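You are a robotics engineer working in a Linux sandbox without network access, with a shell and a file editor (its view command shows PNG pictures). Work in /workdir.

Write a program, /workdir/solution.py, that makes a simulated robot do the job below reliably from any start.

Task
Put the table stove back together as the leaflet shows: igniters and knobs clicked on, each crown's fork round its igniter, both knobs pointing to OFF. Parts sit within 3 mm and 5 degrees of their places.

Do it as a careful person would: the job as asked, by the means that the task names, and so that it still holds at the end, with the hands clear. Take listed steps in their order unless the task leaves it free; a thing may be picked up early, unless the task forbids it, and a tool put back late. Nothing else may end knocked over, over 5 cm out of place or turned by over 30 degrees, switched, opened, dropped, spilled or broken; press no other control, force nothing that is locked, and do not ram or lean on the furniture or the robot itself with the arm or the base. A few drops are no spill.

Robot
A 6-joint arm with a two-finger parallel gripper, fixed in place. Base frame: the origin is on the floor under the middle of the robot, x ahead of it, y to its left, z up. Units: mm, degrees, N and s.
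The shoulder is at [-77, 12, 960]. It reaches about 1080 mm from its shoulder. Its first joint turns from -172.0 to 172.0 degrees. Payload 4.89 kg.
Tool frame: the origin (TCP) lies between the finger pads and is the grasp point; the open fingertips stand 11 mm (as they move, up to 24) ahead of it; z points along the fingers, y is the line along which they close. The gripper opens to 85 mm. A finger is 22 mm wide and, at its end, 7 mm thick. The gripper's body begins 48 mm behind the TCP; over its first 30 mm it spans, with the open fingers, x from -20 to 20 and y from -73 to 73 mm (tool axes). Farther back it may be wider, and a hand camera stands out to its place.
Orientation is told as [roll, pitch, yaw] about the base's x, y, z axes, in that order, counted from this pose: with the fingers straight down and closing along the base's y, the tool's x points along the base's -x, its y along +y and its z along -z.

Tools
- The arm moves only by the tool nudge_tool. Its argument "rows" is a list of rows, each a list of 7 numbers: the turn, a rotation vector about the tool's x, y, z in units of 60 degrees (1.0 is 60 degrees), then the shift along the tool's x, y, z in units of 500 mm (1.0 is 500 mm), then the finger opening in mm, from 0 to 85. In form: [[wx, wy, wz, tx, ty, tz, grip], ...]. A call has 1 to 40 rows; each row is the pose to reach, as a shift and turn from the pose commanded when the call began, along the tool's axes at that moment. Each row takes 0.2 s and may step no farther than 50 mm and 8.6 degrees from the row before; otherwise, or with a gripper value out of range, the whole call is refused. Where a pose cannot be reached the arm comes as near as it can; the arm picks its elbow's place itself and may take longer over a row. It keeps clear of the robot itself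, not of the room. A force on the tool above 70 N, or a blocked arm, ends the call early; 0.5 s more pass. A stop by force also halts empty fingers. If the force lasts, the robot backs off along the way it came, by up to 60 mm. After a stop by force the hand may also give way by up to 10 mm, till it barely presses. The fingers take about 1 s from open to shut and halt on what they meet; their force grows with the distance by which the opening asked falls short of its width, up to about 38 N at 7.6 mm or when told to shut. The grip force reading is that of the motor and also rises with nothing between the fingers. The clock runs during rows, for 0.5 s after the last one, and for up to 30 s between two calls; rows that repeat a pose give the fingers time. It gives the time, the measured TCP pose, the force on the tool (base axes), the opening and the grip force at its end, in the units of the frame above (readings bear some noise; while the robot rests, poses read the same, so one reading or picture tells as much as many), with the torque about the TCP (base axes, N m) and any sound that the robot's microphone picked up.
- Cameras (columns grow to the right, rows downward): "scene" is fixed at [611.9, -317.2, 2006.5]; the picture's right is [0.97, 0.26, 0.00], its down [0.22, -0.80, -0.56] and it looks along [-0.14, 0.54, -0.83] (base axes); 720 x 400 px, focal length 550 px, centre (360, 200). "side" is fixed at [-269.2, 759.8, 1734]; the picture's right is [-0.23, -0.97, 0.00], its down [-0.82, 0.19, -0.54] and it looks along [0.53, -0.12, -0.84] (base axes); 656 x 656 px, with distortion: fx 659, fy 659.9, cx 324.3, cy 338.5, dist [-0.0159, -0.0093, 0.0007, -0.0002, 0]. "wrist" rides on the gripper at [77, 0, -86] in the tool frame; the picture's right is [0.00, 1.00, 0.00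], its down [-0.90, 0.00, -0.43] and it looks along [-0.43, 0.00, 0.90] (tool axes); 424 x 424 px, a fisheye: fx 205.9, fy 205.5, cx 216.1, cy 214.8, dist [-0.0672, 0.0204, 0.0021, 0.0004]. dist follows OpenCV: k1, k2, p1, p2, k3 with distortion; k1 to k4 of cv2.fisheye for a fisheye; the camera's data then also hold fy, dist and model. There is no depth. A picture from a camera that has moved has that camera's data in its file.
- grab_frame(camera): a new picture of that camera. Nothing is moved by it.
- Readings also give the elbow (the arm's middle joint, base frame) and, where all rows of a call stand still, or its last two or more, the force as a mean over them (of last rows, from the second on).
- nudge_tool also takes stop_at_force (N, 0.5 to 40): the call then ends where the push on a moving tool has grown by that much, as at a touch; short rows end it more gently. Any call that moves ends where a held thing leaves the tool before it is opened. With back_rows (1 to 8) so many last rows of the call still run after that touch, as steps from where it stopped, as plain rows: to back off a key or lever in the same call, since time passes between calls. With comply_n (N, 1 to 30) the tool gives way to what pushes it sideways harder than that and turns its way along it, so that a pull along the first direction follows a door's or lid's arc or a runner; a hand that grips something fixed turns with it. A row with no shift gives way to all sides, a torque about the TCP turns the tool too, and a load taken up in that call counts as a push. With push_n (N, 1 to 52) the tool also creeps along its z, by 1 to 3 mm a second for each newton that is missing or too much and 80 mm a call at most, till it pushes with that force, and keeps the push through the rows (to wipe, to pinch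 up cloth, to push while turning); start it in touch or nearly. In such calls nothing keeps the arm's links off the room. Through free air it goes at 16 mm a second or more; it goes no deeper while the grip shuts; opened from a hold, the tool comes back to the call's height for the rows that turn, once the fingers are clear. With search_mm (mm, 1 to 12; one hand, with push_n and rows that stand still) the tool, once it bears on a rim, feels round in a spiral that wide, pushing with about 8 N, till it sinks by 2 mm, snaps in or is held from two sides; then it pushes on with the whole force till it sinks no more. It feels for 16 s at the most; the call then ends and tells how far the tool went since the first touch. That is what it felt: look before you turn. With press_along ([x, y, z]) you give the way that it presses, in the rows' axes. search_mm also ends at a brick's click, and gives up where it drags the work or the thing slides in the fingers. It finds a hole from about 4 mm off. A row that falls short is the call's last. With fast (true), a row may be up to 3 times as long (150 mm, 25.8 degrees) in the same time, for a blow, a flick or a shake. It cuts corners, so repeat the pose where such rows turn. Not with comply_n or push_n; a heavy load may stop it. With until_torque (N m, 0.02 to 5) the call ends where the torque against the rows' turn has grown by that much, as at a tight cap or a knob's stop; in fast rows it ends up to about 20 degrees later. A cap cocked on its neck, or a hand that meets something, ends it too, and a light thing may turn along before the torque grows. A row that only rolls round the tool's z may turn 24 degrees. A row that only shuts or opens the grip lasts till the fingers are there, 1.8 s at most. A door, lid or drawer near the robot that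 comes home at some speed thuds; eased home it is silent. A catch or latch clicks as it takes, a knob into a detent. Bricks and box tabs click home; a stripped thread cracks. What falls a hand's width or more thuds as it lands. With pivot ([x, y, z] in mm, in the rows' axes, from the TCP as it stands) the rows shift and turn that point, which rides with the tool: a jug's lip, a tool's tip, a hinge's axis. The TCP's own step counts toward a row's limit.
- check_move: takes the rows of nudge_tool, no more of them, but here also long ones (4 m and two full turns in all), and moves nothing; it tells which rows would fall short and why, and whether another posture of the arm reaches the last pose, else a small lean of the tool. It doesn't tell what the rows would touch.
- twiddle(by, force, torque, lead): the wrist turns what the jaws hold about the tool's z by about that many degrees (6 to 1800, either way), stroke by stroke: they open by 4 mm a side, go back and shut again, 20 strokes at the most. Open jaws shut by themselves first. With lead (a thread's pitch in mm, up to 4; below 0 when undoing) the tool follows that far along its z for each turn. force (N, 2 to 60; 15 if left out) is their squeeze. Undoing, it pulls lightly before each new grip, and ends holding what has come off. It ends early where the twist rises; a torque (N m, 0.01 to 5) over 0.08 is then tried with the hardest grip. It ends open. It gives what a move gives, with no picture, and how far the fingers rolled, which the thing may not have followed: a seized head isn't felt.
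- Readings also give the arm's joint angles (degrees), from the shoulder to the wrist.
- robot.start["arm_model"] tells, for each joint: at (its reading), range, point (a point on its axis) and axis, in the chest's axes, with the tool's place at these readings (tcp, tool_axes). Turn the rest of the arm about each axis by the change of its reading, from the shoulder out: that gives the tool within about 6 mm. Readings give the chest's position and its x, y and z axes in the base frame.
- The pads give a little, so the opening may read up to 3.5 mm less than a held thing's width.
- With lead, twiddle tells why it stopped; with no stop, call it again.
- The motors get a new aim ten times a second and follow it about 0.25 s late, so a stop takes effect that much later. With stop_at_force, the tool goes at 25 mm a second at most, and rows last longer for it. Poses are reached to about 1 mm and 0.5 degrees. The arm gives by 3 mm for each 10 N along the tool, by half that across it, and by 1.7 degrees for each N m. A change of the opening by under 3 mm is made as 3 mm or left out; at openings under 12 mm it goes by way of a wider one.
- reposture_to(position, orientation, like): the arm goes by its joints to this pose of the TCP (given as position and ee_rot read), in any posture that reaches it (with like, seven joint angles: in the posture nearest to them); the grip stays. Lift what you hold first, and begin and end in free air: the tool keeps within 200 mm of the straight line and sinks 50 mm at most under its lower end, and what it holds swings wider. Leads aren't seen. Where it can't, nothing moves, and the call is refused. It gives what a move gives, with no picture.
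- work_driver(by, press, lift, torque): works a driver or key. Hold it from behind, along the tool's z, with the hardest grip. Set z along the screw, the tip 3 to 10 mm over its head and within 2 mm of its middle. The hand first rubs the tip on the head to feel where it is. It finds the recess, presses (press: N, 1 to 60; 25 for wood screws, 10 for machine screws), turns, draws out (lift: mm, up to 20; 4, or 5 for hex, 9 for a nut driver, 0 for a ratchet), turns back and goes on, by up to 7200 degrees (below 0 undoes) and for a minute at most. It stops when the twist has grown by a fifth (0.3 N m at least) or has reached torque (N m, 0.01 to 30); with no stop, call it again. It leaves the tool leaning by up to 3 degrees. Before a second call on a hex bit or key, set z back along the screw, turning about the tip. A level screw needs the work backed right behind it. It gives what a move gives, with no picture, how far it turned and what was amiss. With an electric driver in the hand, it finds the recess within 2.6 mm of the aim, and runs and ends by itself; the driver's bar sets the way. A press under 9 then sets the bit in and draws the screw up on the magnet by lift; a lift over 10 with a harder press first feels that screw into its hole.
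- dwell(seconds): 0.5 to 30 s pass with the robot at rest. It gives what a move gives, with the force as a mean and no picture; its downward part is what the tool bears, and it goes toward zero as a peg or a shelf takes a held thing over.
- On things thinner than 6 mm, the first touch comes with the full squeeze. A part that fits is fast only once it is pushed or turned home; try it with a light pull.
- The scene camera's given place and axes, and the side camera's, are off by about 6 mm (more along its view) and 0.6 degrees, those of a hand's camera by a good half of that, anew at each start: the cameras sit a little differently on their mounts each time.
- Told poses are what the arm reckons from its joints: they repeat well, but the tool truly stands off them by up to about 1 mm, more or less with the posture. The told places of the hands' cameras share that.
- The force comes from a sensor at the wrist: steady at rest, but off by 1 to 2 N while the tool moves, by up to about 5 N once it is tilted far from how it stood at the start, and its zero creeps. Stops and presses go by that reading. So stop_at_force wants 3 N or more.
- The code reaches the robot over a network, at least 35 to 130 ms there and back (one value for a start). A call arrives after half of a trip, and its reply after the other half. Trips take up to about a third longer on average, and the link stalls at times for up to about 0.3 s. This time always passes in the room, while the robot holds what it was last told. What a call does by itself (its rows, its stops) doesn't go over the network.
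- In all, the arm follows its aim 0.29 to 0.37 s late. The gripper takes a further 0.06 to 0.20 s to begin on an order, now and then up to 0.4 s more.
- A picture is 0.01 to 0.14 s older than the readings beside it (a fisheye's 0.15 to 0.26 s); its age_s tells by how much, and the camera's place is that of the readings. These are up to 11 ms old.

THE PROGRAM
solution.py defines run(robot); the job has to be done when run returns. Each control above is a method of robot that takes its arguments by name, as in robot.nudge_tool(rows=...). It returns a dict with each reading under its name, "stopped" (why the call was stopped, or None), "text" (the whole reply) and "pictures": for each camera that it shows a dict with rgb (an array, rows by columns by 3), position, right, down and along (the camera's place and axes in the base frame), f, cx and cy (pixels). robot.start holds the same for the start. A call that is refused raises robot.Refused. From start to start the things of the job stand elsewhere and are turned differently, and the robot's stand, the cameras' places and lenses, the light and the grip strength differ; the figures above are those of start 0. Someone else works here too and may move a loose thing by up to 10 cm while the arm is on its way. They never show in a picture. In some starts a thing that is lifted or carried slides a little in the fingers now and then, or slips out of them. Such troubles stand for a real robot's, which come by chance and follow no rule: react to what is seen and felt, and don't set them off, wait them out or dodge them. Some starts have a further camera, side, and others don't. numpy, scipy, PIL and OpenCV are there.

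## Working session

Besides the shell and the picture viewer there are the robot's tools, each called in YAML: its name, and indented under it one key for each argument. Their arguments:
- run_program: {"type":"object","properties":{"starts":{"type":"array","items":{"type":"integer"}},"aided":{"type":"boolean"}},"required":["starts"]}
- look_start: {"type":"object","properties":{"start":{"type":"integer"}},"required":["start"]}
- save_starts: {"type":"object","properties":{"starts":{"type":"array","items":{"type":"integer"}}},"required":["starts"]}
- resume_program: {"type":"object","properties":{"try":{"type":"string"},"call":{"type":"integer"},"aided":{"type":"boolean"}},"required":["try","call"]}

Start 0 reads:
t: 0.0
position: [-30.7, 504.7, 1025.5]
ee_rot: [0.1, 0.0, 0.1]
force: [0.0, 0.0, 0.0]
moment: [0.0, 0.0, 0.0]
grip_width: 85.2
finger_force: 0.0
joint angles: [85.0, 2.7, 0.0, 104.7, 107.6, 90.0, 84.9]
elbow: [54.9, 21.0, 1385.0]
chest position: [-0.1, 0.1, 959.9]
chest axes: [[1.0, 0.0002, 0.0], [-0.0002, 1.0, 0.0], [0.0, 0.0, 1.0]]
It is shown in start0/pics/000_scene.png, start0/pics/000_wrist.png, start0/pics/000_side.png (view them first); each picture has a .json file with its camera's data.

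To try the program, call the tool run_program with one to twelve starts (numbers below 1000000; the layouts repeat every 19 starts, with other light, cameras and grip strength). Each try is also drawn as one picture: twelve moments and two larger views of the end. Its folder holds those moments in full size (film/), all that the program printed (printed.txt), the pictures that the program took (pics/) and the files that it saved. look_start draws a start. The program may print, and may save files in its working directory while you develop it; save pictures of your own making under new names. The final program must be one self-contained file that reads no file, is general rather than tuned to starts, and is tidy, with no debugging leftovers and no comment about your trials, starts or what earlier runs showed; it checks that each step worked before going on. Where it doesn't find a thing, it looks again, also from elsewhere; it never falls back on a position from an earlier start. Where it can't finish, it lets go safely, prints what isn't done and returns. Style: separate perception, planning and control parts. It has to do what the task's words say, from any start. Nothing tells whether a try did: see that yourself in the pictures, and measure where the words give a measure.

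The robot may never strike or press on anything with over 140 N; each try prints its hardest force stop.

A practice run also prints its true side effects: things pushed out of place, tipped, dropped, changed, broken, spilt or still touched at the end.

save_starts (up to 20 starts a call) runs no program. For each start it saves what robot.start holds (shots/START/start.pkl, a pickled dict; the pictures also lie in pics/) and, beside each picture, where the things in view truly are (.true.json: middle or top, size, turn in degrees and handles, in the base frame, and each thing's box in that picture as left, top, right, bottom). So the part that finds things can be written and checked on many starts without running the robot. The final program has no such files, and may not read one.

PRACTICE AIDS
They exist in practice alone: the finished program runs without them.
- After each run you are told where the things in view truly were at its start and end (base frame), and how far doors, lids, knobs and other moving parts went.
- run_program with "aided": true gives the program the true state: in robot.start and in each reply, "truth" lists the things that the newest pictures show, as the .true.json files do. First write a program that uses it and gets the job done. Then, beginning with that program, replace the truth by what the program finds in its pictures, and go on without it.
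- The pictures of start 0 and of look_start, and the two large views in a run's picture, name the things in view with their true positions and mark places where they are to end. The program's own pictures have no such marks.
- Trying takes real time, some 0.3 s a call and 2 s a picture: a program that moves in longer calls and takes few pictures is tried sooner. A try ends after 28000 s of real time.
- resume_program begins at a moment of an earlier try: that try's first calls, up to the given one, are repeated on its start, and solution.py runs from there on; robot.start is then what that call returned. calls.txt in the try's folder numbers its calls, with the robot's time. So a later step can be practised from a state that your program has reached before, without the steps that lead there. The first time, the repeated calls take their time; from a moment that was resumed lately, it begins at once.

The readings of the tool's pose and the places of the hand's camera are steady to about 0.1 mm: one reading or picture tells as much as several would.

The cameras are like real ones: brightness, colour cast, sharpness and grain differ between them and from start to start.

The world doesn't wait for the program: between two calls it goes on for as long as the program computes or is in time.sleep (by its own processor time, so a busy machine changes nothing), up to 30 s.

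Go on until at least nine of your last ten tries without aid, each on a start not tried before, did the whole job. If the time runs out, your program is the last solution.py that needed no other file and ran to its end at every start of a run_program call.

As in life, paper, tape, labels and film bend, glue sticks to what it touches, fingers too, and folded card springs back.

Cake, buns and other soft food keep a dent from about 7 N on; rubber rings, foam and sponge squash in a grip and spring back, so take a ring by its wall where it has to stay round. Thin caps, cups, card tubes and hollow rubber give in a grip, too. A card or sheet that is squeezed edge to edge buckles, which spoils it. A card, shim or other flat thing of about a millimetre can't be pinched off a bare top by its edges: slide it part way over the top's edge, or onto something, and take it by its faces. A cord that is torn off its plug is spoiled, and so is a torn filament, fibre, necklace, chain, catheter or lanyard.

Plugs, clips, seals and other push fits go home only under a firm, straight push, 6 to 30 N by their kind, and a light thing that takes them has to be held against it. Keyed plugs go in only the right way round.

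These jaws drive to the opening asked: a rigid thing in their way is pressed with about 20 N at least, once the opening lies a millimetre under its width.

```bash
cd /workdir; ls -laR . | head -50; for f in start0/pics/*.json; do echo $f; cat $f; echo; done; nproc; free -g; python3 -c "import cv2, scipy, numpy; print(cv2.__version__, scipy.__version__, numpy.__version__)"; pip list 2>/dev/null
```

```text
.:
total 16
drwxr-xr-x  4 agent agent 4096 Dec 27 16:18 .
drwxr-xr-x 22 root  root  4096 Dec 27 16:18 ..
drwxr-xr-x  2 agent agent 4096 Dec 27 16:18 pics
drwxr-xr-x  3 agent agent 4096 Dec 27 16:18 start0

./pics:
total 8
drwxr-xr-x 2 agent agent 4096 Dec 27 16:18 .
drwxr-xr-x 4 agent agent 4096 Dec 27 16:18 ..

./start0:
total 12
drwxr-xr-x 3 agent agent 4096 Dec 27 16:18 .
drwxr-xr-x 4 agent agent 4096 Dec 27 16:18 ..
drwxr-xr-x 2 agent agent 4096 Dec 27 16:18 pics

./start0/pics:
total 1192
drwxr-xr-x 2 agent agent   4096 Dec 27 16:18 .
drwxr-xr-x 3 agent agent   4096 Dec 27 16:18 ..
-rw-r--r-- 1 agent agent    195 Jan  1  1970 000_scene.json
-rw-r--r-- 1 agent agent 416703 Jan  1  1970 000_scene.png
-rw-r--r-- 1 agent agent    277 Jan  1  1970 000_side.json
-rw-r--r-- 1 agent agent 532783 Jan  1  1970 000_side.png
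-rw-r--r-- 1 agent agent    268 Jan  1  1970 000_wrist.json
-rw-r--r-- 1 agent agent 242327 Jan  1  1970 000_wrist.png
start0/pics/000_scene.json
{"position": [611.9, -317.2, 2006.5], "right": [0.9657, 0.2597, 0.0], "down": [0.2157, -0.8018, -0.5573], "along": [-0.1447, 0.5382, -0.8303], "f": 549.5, "cx": 360.0, "cy": 200.0, "age_s": 0.09}
start0/pics/000_side.json
{"position": [-269.2, 759.8, 1734.0], "right": [-0.2252, -0.9743, 0.0], "down": [-0.818, 0.1891, -0.5432], "along": [0.5293, -0.1224, -0.8396], "f": 659.0, "cx": 324.3, "cy": 338.5, "fy": 659.9, "dist": [-0.0159, -0.0093, 0.0007, -0.0002, 0], "model": "radial", "age_s": 0.112}
start0/pics/000_wrist.json
{"position": [-107.1, 503.8, 1112.2], "right": [-0.0031, 1.0, 0.0012], "down": [0.9033, 0.0022, 0.429], "along": [0.429, 0.0024, -0.9033], "f": 205.9, "cx": 216.1, "cy": 214.8, "fy": 205.5, "dist": [-0.0672, 0.0204, 0.0021, 0.0004], "model": "fisheye", "age_s": 0.248}
2
               total        used        free      shared  buff/cache   available
Mem:               3           0           3           0           0           3
Swap:              0           0           0
4.12.0 1.16.1 2.3.5
```

View /workdir/start0/pics/000_scene.png

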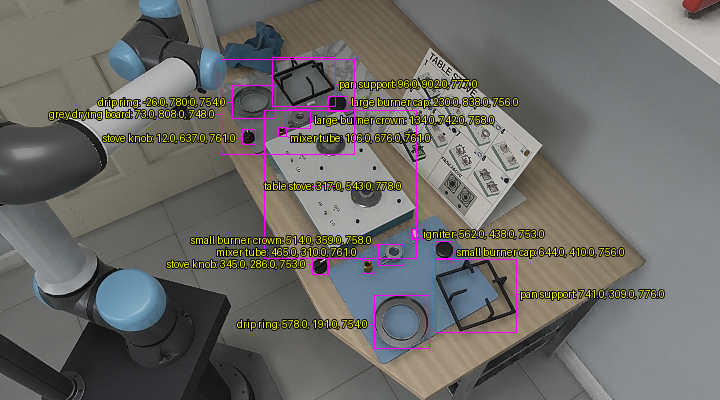

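View /workdir/start0/pics/000_wrist.png

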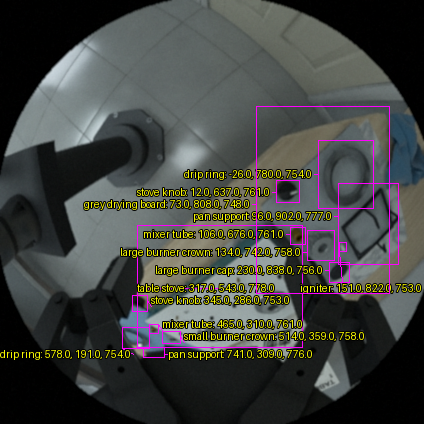

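View /workdir/start0/pics/000_side.png

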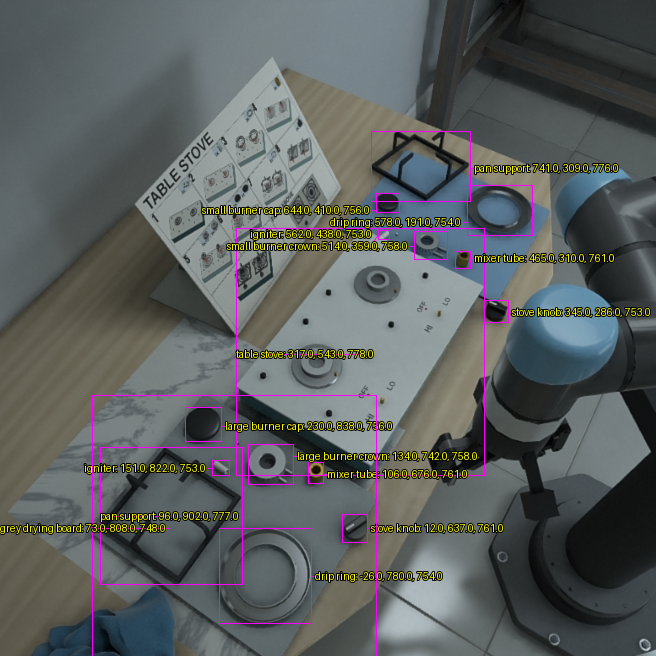

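save_starts:
  starts: [0,1,2,3,4,5,6,7,8,9,10,11,12,13,14,15,16,17,18]

```text
shots/0: start.pkl, pics/000_scene.true.json, pics/000_wrist.true.json, pics/000_side.true.json
shots/1: start.pkl, pics/000_scene.true.json, pics/000_wrist.true.json, pics/000_side.true.json
shots/2: start.pkl, pics/000_scene.true.json, pics/000_wrist.true.json, pics/000_side.true.json
shots/3: start.pkl, pics/000_scene.true.json, pics/000_wrist.true.json, pics/000_side.true.json
shots/4: start.pkl, pics/000_scene.true.json, pics/000_wrist.true.json, pics/000_side.true.json
shots/5: start.pkl, pics/000_scene.true.json, pics/000_wrist.true.json, pics/000_side.true.json
shots/6: start.pkl, pics/000_scene.true.json, pics/000_wrist.true.json, pics/000_side.true.json
shots/7: start.pkl, pics/000_scene.true.json, pics/000_wrist.true.json, pics/000_side.true.json
shots/8: start.pkl, pics/000_scene.true.json, pics/000_wrist.true.json, pics/000_side.true.json
shots/9: start.pkl, pics/000_scene.true.json, pics/000_wrist.true.json, pics/000_side.true.json
shots/10: start.pkl, pics/000_scene.true.json, pics/000_wrist.true.json, pics/000_side.true.json
shots/11: start.pkl, pics/000_scene.true.json, pics/000_wrist.true.json, pics/000_side.true.json
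shots/12: start.pkl, pics/000_scene.true.json, pics/000_wrist.true.json, pics/000_side.true.json
shots/13: start.pkl, pics/000_scene.true.json, pics/000_wrist.true.json, pics/000_side.true.json
shots/14: start.pkl, pics/000_scene.true.json, pics/000_wrist.true.json, pics/000_side.true.json
shots/15: start.pkl, pics/000_scene.true.json, pics/000_wrist.true.json, pics/000_side.true.json
shots/16: start.pkl, pics/000_scene.true.json, pics/000_wrist.true.json, pics/000_side.true.json
shots/17: start.pkl, pics/000_scene.true.json, pics/000_wrist.true.json, pics/000_side.true.json
shots/18: start.pkl, pics/000_scene.true.json, pics/000_wrist.true.json, pics/000_side.true.json
```

```bash
cd /workdir; ls -la shots/0 shots/0/pics; cat shots/0/pics/000_scene.true.json; echo; python3 -c "
import pickle
s=pickle.load(open('shots/0/start.pkl','rb'))
for k,v in s.items():
    if k=='pictures':
        for c,p in v.items(): print(c,{a:(b.shape if hasattr(b,'shape') else b) for a,b in p.items()})
    else: print(k,':',v)
"
```

```text
shots/0:
total 2648
drwxr-xr-x  3 agent agent    4096 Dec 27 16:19 .
drwxr-xr-x 21 agent agent    4096 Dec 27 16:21 ..
drwxr-xr-x  2 agent agent    4096 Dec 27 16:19 pics
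-rw-r--r--  1 agent agent 2697563 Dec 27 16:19 start.pkl

shots/0/pics:
total 1164
drwxr-xr-x 2 agent agent   4096 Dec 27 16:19 .
drwxr-xr-x 3 agent agent   4096 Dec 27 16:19 ..
-rw-r--r-- 1 agent agent    195 Jan  1  1970 000_scene.json
-rw-r--r-- 1 agent agent 404859 Jan  1  1970 000_scene.png
-rw-r--r-- 1 agent agent   2736 Jan  1  1970 000_scene.true.json
-rw-r--r-- 1 agent agent    277 Jan  1  1970 000_side.json
-rw-r--r-- 1 agent agent 523150 Jan  1  1970 000_side.png
-rw-r--r-- 1 agent agent   2768 Jan  1  1970 000_side.true.json
-rw-r--r-- 1 agent agent    268 Jan  1  1970 000_wrist.json
-rw-r--r-- 1 agent agent 227106 Jan  1  1970 000_wrist.png
-rw-r--r-- 1 agent agent   2711 Jan  1  1970 000_wrist.true.json
{"time_s": 0.0, "things": [{"name": "table stove", "centre": [317.0, 543.0, 778.0], "size": [404.0, 254.0, 77.0], "yaw": -45.0, "tilt": 0, "foot_top_z": [740.0, 817.0], "box": [264, 110, 416, 258]}, {"name": "drip ring", "centre": [-26.0, 780.0, 754.0], "size": [132.0, 132.0, 12.0], "yaw": -45.0, "tilt": 0, "foot_top_z": [748.0, 760.0], "box": [232, 85, 275, 118]}, {"name": "mixer tube", "centre": [106.0, 676.0, 761.0], "size": [24.0, 24.0, 26.0], "yaw": 9.0, "tilt": 0, "foot_top_z": [748.0, 774.0], "box": [278, 127, 286, 136]}, {"name": "large burner crown", "centre": [134.0, 742.0, 758.0], "size": [58.0, 70.0, 21.0], "yaw": -45.0, "tilt": 0, "foot_top_z": [748.0, 769.0], "box": [287, 109, 310, 128]}, {"name": "large burner cap", "centre": [230.0, 838.0, 756.0], "size": [58.0, 58.0, 16.0], "yaw": -45.0, "tilt": 0, "foot_top_z": [748.0, 763.0], "box": [328, 96, 347, 111]}, {"name": "pan support", "centre": [96.0, 902.0, 777.0], "size": [150.0, 150.0, 58.0], "yaw": -45.0, "tilt": 0, "foot_top_z": [748.0, 806.0], "box": [272, 57, 335, 106]}, {"name": "drip ring",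 "centre": [578.0, 191.0, 754.0], "size": [132.0, 132.0, 12.0], "yaw": -128.0, "tilt": 0, "foot_top_z": [748.0, 760.0], "box": [374, 295, 429, 348]}, {"name": "mixer tube", "centre": [465.0, 310.0, 761.0], "size": [24.0, 24.0, 26.0], "yaw": -45.0, "tilt": 0, "foot_top_z": [748.0, 774.0], "box": [363, 260, 373, 273]}, {"name": "small burner crown", "centre": [514.0, 359.0, 758.0], "size": [46.0, 64.0, 21.0], "yaw": -45.0, "tilt": 0, "foot_top_z": [748.0, 769.0], "box": [378, 244, 403, 265]}, {"name": "small burner cap", "centre": [644.0, 410.0, 756.0], "size": [46.0, 46.0, 16.0], "yaw": 135.0, "tilt": 0, "foot_top_z": [748.0, 763.0], "box": [435, 241, 453, 258]}, {"name": "pan support", "centre": [741.0, 309.0, 776.0], "size": [150.0, 150.0, 58.0], "yaw": -56.0, "tilt": 4, "foot_top_z": [740.0, 812.0], "box": [435, 259, 516, 332]}, {"name": "igniter", "centre": [151.0, 822.0, 753.0], "size": [11.0, 11.0, 29.0], "yaw": 41.0, "tilt": 90, "foot_top_z": [748.0, 759.0]}, {"name": "stove knob", "centre": [12.0, 637.0, 761.0], "size": [38.0, 38.0, 27.0], "yaw": 21.0, "tilt": 0, "foot_top_z": [748.0, 775.0], "box": [242, 129, 255, 144]}, {"name": "igniter", "centre": [562.0, 438.0, 753.0], "size": [11.0, 11.0, 29.0], "yaw": -52.0, "tilt": 90, "foot_top_z": [748.0, 759.0], "box": [412, 229, 419, 239]}, {"name": "stove knob", "centre": [345.0, 286.0, 753.0], "size": [38.0, 38.0, 27.0], "yaw": -41.0, "tilt": 0, "foot_top_z": [740.0, 767.0], "box": [312, 258, 328, 274]}, {"name": "grey drying board", "centre": [73.0, 808.0, 748.0], "size": [280.0, 340.0, 16.0], "yaw": -45.0, "tilt": 0, "foot_top_z": [740.0, 756.0], "box": [221, 59, 354, 154]}]}
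stopped : None
text : t: 0.0
position: [-30.7, 504.7, 1025.5]
ee_rot: [0.1, 0.0, 0.1]
force: [0.0, 0.0, 0.0]
moment: [0.0, 0.0, 0.0]
grip_width: 85.2
finger_force: 0.0
joint angles: [85.0, 2.7, 0.0, 104.7, 107.6, 90.0, 84.9]
elbow: [54.9, 21.0, 1385.0]
chest position: [-0.1, 0.1, 959.9]
chest axes: [[1.0, 0.0002, 0.0], [-0.0002, 1.0, 0.0], [0.0, 0.0, 1.0]]
t : 0.0
position : [-30.7, 504.7, 1025.5]
ee_rot : [0.1, 0.0, 0.1]
force : [0.0, 0.0, 0.0]
moment : [0.0, 0.0, 0.0]
grip_width : 85.2
finger_force : 0.0
joint angles : [85.0, 2.7, 0.0, 104.7, 107.6, 90.0, 84.9]
elbow : [54.9, 21.0, 1385.0]
chest position : [-0.1, 0.1, 959.9]
chest axes : [[1.0, 0.0002, 0.0], [-0.0002, 1.0, 0.0], [0.0, 0.0, 1.0]]
scene {'position': (3,), 'right': (3,), 'down': (3,), 'along': (3,), 'f': 549.5, 'cx': 360.0, 'cy': 200.0, 'age_s': 0.09, 'rgb': (400, 720, 3)}
wrist {'position': (3,), 'right': (3,), 'down': (3,), 'along': (3,), 'f': 205.9, 'cx': 216.1, 'cy': 214.8, 'fy': 205.5, 'dist': (4,), 'model': 'fisheye', 'age_s': 0.248, 'rgb': (424, 424, 3)}
side {'position': (3,), 'right': (3,), 'down': (3,), 'along': (3,), 'f': 659.0, 'cx': 324.3, 'cy': 338.5, 'fy': 659.9, 'dist': (5,), 'model': 'radial', 'age_s': 0.112, 'rgb': (656, 656, 3)}
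arm_model : {'at': [85.03, 2.75, 0.0, 104.67, 107.55, 90.03, 84.93], 'range': [[-170.0, 170.0], [-95.0, 112.0], [0.0, 0.0], [2.0, 164.0], [-66.0, 273.0], [-170.0, 170.0], [-175.0, 175.0]], 'point': [[60.0, 0.0, 0.0], [-77.5, 12.0, 0.0], [-77.5, 12.0, 0.0], [54.8, 20.9, 424.5], [87.2, 393.5, 307.2], [-39.3, 404.5, 307.2], [-30.6, 504.4, 207.4]], 'axis': [[0.0, 0.0, 1.0], [-0.9962, 0.0866, 0.0], [0.0, 0.0, 0.0], [-0.9962, 0.0866, 0.0], [0.9962, -0.0866, 0.0], [-0.0866, -0.9962, -0.0023], [0.0008, 0.0023, -1.0]], 'slides': [False, False, False, False, False, False, False], 'tcp': [-30.5, 504.7, 65.4], 'tool_axes': [[-1.0, -0.0017, -0.0008], [-0.0017, 1.0, 0.0023], [0.0008, 0.0023, -1.0]]}
```

```bash
cd /workdir; mkdir -p tmp; python3 -c "
import cv2,numpy as np,json,glob
for s in range(19):
    T={}
    for c in ['scene','side','wrist']:
        try: j=json.load(open(f'shots/{s}/pics/000_{c}.true.json'))
        except: print(s,'no',c); continue
        for t in j['things']: T[(t['name'],tuple(t['centre']))]=t
    print('---',s)
    for k,t in sorted(T.items()): print('  ',t['name'],t['centre'],t['size'],t['yaw'],t['tilt'],t['foot_top_z'], {a:b for a,b in t.items() if a not in ('name','centre','size','yaw','tilt','foot_top_z','box')})
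" > tmp/truth.txt; head -120 tmp/truth.txt
python3 -c "
import cv2,numpy as np
im=cv2.imread('shots/0/pics/000_scene.png'); cv2.imwrite('tmp/a.png',cv2.resize(im[30:380,200:580],None,fx=3.5,fy=3.5,interpolation=cv2.INTER_CUBIC))
im=cv2.imread('shots/0/pics/000_side.png'); cv2.imwrite('tmp/b.png',cv2.resize(im,None,fx=2,fy=2,interpolation=cv2.INTER_CUBIC))
"
```

```text
--- 0
   drip ring [-26.0, 780.0, 754.0] [132.0, 132.0, 12.0] -45.0 0 [748.0, 760.0] {}
   drip ring [578.0, 191.0, 754.0] [132.0, 132.0, 12.0] -128.0 0 [748.0, 760.0] {}
   grey drying board [73.0, 808.0, 748.0] [280.0, 340.0, 16.0] -45.0 0 [740.0, 756.0] {}
   igniter [151.0, 822.0, 753.0] [11.0, 11.0, 29.0] 41.0 90 [748.0, 759.0] {}
   igniter [562.0, 438.0, 753.0] [11.0, 11.0, 29.0] -52.0 90 [748.0, 759.0] {}
   large burner cap [230.0, 838.0, 756.0] [58.0, 58.0, 16.0] -45.0 0 [748.0, 763.0] {}
   large burner crown [134.0, 742.0, 758.0] [58.0, 70.0, 21.0] -45.0 0 [748.0, 769.0] {}
   mixer tube [106.0, 676.0, 761.0] [24.0, 24.0, 26.0] 9.0 0 [748.0, 774.0] {}
   mixer tube [465.0, 310.0, 761.0] [24.0, 24.0, 26.0] -45.0 0 [748.0, 774.0] {}
   pan support [96.0, 902.0, 777.0] [150.0, 150.0, 58.0] -45.0 0 [748.0, 806.0] {}
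   pan support [741.0, 309.0, 776.0] [150.0, 150.0, 58.0] -56.0 4 [740.0, 812.0] {}
   small burner cap [644.0, 410.0, 756.0] [46.0, 46.0, 16.0] 135.0 0 [748.0, 763.0] {}
   small burner crown [514.0, 359.0, 758.0] [46.0, 64.0, 21.0] -45.0 0 [748.0, 769.0] {}
   stove knob [12.0, 637.0, 761.0] [38.0, 38.0, 27.0] 21.0 0 [748.0, 775.0] {}
   stove knob [345.0, 286.0, 753.0] [38.0, 38.0, 27.0] -41.0 0 [740.0, 767.0] {}
   table stove [317.0, 543.0, 778.0] [404.0, 254.0, 77.0] -45.0 0 [740.0, 817.0] {}
--- 1
   drip ring [-26.0, 780.0, 754.0] [132.0, 132.0, 12.0] -45.0 0 [748.0, 760.0] {}
   drip ring [554.0, 167.0, 754.0] [132.0, 132.0, 12.0] 132.0 0 [748.0, 760.0] {}
   igniter [204.0, 773.0, 753.0] [11.0, 11.0, 29.0] -1.0 90 [748.0, 759.0] {}
   igniter [561.0, 413.0, 762.0] [11.0, 11.0, 29.0] -45.0 0 [748.0, 777.0] {}
   large burner cap [248.0, 835.0, 756.0] [58.0, 58.0, 16.0] -78.0 0 [748.0, 763.0] {}
   large burner crown [134.0, 742.0, 758.0] [58.0, 70.0, 21.0] -45.0 0 [748.0, 769.0] {}
   mixer tube [83.0, 692.0, 761.0] [24.0, 24.0, 26.0] -45.0 0 [748.0, 774.0] {}
   mixer tube [465.0, 310.0, 761.0] [24.0, 24.0, 26.0] -45.0 0 [748.0, 774.0] {}
   pan support [96.0, 902.0, 777.0] [150.0, 150.0, 58.0] -45.0 0 [748.0, 806.0] {}
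   pan support [742.0, 394.0, 776.0] [150.0, 150.0, 58.0] -43.0 5 [740.0, 812.0] {}
   small burner cap [585.0, 518.0, 749.0] [46.0, 46.0, 16.0] 97.0 5 [738.0, 759.0] {}
   small burner crown [514.0, 359.0, 758.0] [46.0, 64.0, 21.0] -45.0 0 [748.0, 769.0] {}
   stove knob [25.0, 602.0, 759.0] [38.0, 38.0, 27.0] 149.0 20 [738.0, 780.0] {}
   stove knob [449.0, 247.0, 761.0] [38.0, 38.0, 27.0] -69.0 0 [748.0, 775.0] {}
   table stove [317.0, 543.0, 778.0] [404.0, 254.0, 77.0] -45.0 0 [740.0, 817.0] {}
--- 2
   blue drying board [688.0, 193.0, 748.0] [280.0, 340.0, 16.0] -45.0 0 [740.0, 756.0] {}
   drip ring [80.0, 674.0, 754.0] [132.0, 132.0, 12.0] -45.0 0 [748.0, 760.0] {}
   drip ring [629.0, 80.0, 754.0] [132.0, 132.0, 12.0] -146.0 0 [748.0, 760.0] {}
   igniter [214.0, 552.0, 753.0] [11.0, 11.0, 29.0] -14.0 90 [748.0, 759.0] {}
   igniter [679.0, 412.0, 745.0] [11.0, 11.0, 29.0] 93.0 90 [740.0, 751.0] {}
   large burner cap [336.0, 732.0, 756.0] [58.0, 58.0, 16.0] -45.0 0 [748.0, 763.0] {}
   large burner crown [240.0, 636.0, 758.0] [58.0, 70.0, 21.0] -45.0 0 [748.0, 769.0] {}
   mixer tube [189.0, 586.0, 761.0] [24.0, 24.0, 26.0] -45.0 0 [748.0, 774.0] {}
   mixer tube [559.0, 221.0, 761.0] [24.0, 24.0, 26.0] -146.0 0 [748.0, 774.0] {}
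   pan support [202.0, 796.0, 777.0] [150.0, 150.0, 58.0] -45.0 0 [748.0, 806.0] {}
   pan support [868.0, 265.0, 775.0] [150.0, 150.0, 58.0] -46.0 3 [740.0, 810.0] {}
   small burner cap [722.0, 301.0, 756.0] [46.0, 46.0, 16.0] -131.0 0 [748.0, 763.0] {}
   small burner crown [620.0, 253.0, 758.0] [46.0, 64.0, 21.0] -45.0 0 [748.0, 769.0] {}
   stove knob [141.0, 544.0, 761.0] [38.0, 38.0, 27.0] -80.0 0 [748.0, 775.0] {}
   stove knob [671.0, 213.0, 761.0] [38.0, 38.0, 27.0] -1.0 0 [748.0, 775.0] {}
   table stove [423.0, 437.0, 778.0] [404.0, 254.0, 77.0] -45.0 0 [740.0, 817.0] {}
--- 3
   blue drying board [723.0, 299.0, 748.0] [280.0, 340.0, 16.0] -45.0 0 [740.0, 756.0] {}
   drip ring [115.0, 780.0, 754.0] [132.0, 132.0, 12.0] -45.0 0 [748.0, 760.0] {}
   drip ring [695.0, 200.0, 754.0] [132.0, 132.0, 12.0] -45.0 0 [748.0, 760.0] {}
   igniter [213.0, 738.0, 753.0] [11.0, 11.0, 29.0] -55.0 90 [748.0, 759.0] {}
   igniter [742.0, 411.0, 753.0] [11.0, 11.0, 29.0] 97.0 90 [748.0, 759.0] {}
   large burner cap [371.0, 838.0, 756.0] [58.0, 58.0, 16.0] -45.0 0 [748.0, 763.0] {}
   large burner crown [286.0, 751.0, 758.0] [58.0, 70.0, 21.0] -118.0 0 [748.0, 769.0] {}
   mixer tube [225.0, 692.0, 761.0] [24.0, 24.0, 26.0] -45.0 0 [748.0, 774.0] {}
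   mixer tube [607.0, 310.0, 761.0] [24.0, 24.0, 26.0] -45.0 0 [748.0, 774.0] {}
   pan support [264.0, 932.0, 777.0] [150.0, 150.0, 58.0] 41.0 0 [748.0, 806.0] {}
   pan support [858.0, 336.0, 777.0] [150.0, 150.0, 58.0] 143.0 0 [748.0, 806.0] {}
   small burner cap [769.0, 482.0, 756.0] [46.0, 46.0, 16.0] -70.0 0 [748.0, 763.0] {}
   small burner crown [655.0, 359.0, 758.0] [46.0, 64.0, 21.0] -45.0 0 [748.0, 769.0] {}
   stove knob [162.0, 663.0, 761.0] [38.0, 38.0, 27.0] -88.0 0 [748.0, 775.0] {}
   stove knob [552.0, 246.0, 761.0] [38.0, 38.0, 27.0] -175.0 0 [748.0, 775.0] {}
   table stove [458.0, 543.0, 778.0] [404.0, 254.0, 77.0] -45.0 0 [740.0, 817.0] {}
--- 4
   drip ring [186.0, 780.0, 754.0] [132.0, 132.0, 12.0] -45.0 0 [748.0, 760.0] {}
   drip ring [766.0, 200.0, 754.0] [132.0, 132.0, 12.0] -45.0 0 [748.0, 760.0] {}
   grey drying board [285.0, 808.0, 748.0] [280.0, 340.0, 16.0] -45.0 0 [740.0, 756.0] {}
   igniter [501.0, 815.0, 750.0] [11.0, 11.0, 29.0] -11.0 67 [738.0, 763.0] {}
   igniter [840.0, 480.0, 753.0] [11.0, 11.0, 29.0] -25.0 90 [747.0, 760.0] {}
   large burner cap [414.0, 811.0, 756.0] [58.0, 58.0, 16.0] -139.0 3 [747.0, 766.0] {}
   large burner crown [359.0, 736.0, 758.0] [58.0, 70.0, 21.0] -140.0 0 [748.0, 769.0] {}
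   mixer tube [258.0, 842.0, 761.0] [24.0, 24.0, 26.0] 75.0 0 [748.0, 774.0] {}
   mixer tube [564.0, 286.0, 753.0] [24.0, 24.0, 26.0] -40.0 0 [740.0, 766.0] {}
   pan support [370.0, 962.0, 777.0] [150.0, 150.0, 58.0] 134.0 0 [748.0, 806.0] {}
   pan support [956.0, 321.0, 776.0] [150.0, 150.0, 58.0] 116.0 4 [740.0, 811.0] {}
   small burner cap [809.0, 441.0, 756.0] [46.0, 46.0, 16.0] -139.0 0 [748.0, 763.0] {}
   small burner crown [701.0, 312.0, 758.0] [46.0, 64.0, 21.0] 111.0 0 [748.0, 769.0] {}
   stove knob [239.0, 602.0, 759.0] [38.0, 38.0, 27.0] -116.0 21 [738.0, 780.0] {}
   stove knob [631.0, 232.0, 761.0] [38.0, 38.0, 27.0] 74.0 0 [748.0, 775.0] {}
   table stove [529.0, 543.0, 778.0] [404.0, 254.0, 77.0] -45.0 0 [740.0, 817.0] {}
--- 5
   drip ring [115.0, 851.0, 754.0] [132.0, 132.0, 12.0] -45.0 0 [748.0, 760.0] {}
   drip ring [702.0, 235.0, 754.0] [132.0, 132.0, 12.0] 88.0 0 [748.0, 760.0] {}
   igniter [207.0, 816.0, 753.0] [11.0, 11.0, 29.0] 98.0 90 [748.0, 759.0] {}
   igniter [682.0, 500.0, 753.0] [11.0, 11.0, 29.0] 67.0 90 [747.0, 760.0] {}
   large burner cap [390.0, 938.0, 756.0] [58.0, 58.0, 16.0] 64.0 0 [748.0, 763.0] {}
   large burner crown [291.0, 831.0, 758.0] [58.0, 70.0, 21.0] -9.0 0 [748.0, 769.0] {}
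   mixer tube [225.0, 762.0, 761.0] [24.0, 24.0, 26.0] -45.0 0 [748.0, 774.0] {}
   mixer tube [605.0, 390.0, 761.0] [24.0, 24.0, 26.0] 149.0 0 [748.0, 774.0] {}
   pan support [238.0, 973.0, 777.0] [150.0, 150.0, 58.0] -45.0 0 [748.0, 806.0] {}
   pan support [895.0, 411.0, 775.0] [150.0, 150.0, 58.0] -144.0 3 [740.0, 810.0] {}
   small burner cap [753.0, 527.0, 756.0] [46.0, 46.0, 16.0] -45.0 0 [748.0, 763.0] {}
   small burner crown [655.0, 429.0, 758.0] [46.0, 64.0, 21.0] -45.0 0 [748.0, 769.0] {}
   stove knob [177.0, 721.0, 761.0] [38.0, 38.0, 27.0] -80.0 0 [748.0, 775.0] {}
   stove knob [492.0, 340.0, 758.0] [38.0, 38.0, 27.0] -133.0 15 [739.0, 777.0] {}
   table stove [458.0, 614.0, 778.0] [404.0, 254.0, 77.0] -45.0 0 [740.0, 817.0] {}
--- 6
   drip ring [80.0, 745.0, 754.0] [132.0, 132.0, 12.0] -45.0 0 [748.0, 760.0] {}
   drip ring [660.0, 165.0, 754.0] [132.0, 132.0, 12.0] -45.0 0 [748.0, 760.0] {}
   grey drying board [179.0, 773.0, 748.0] [280.0, 340.0, 16.0] -45.0 0 [740.0, 756.0] {}
   igniter [278.0, 786.0, 753.0] [11.0, 11.0, 29.0] 93.0 90 [747.0, 760.0] {}
   igniter [761.0, 389.0, 753.0] [11.0, 11.0, 29.0] 143.0 90 [748.0, 759.0] {}
   large burner cap [366.0, 817.0, 756.0] [58.0, 58.0, 16.0] 179.0 0 [748.0, 763.0] {}
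   large burner crown [240.0, 707.0, 758.0] [58.0, 70.0, 21.0] -45.0 0 [748.0, 769.0] {}
   mixer tube [177.0, 666.0, 761.0] [24.0, 24.0, 26.0] 73.0 0 [748.0, 774.0] {}
   mixer tube [551.0, 139.0, 753.0] [24.0, 24.0, 26.0] 40.0 0 [740.0, 766.0] {}
   pan support [231.0, 894.0, 777.0] [150.0, 150.0, 58.0] -134.0 0 [748.0, 806.0] {}
   pan support [823.0, 267.0, 777.0] [150.0, 150.0, 58.0] -139.0 0 [748.0, 806.0] {}
   small burner cap [711.0, 433.0, 756.0] [46.0, 46.0, 16.0] -29.0 0 [748.0, 763.0] {}
   small burner crown [591.0, 311.0, 758.0] [46.0, 64.0, 21.0] 100.0 0 [748.0, 769.0] {}
   stove knob [133.0, 570.0, 760.0] [38.0, 38.0, 27.0] -171.0 24 [737.0, 783.0] {}
   stove knob [493.0, 199.0, 758.0] [38.0, 38.0, 27.0] 121.0 16 [739.0, 777.0] {}
   table stove [423.0, 508.0, 778.0] [404.0, 254.0, 77.0] -45.0 0 [740.0, 817.0] {}
--- 7
   blue drying board [653.0, 229.0, 748.0] [280.0, 340.0, 16.0] -45.0 0 [740.0, 756.0] {}
   drip ring [44.0, 709.0, 754.0] [132.0, 132.0, 12.0] -45.0 0 [748.0, 760.0] {}
```

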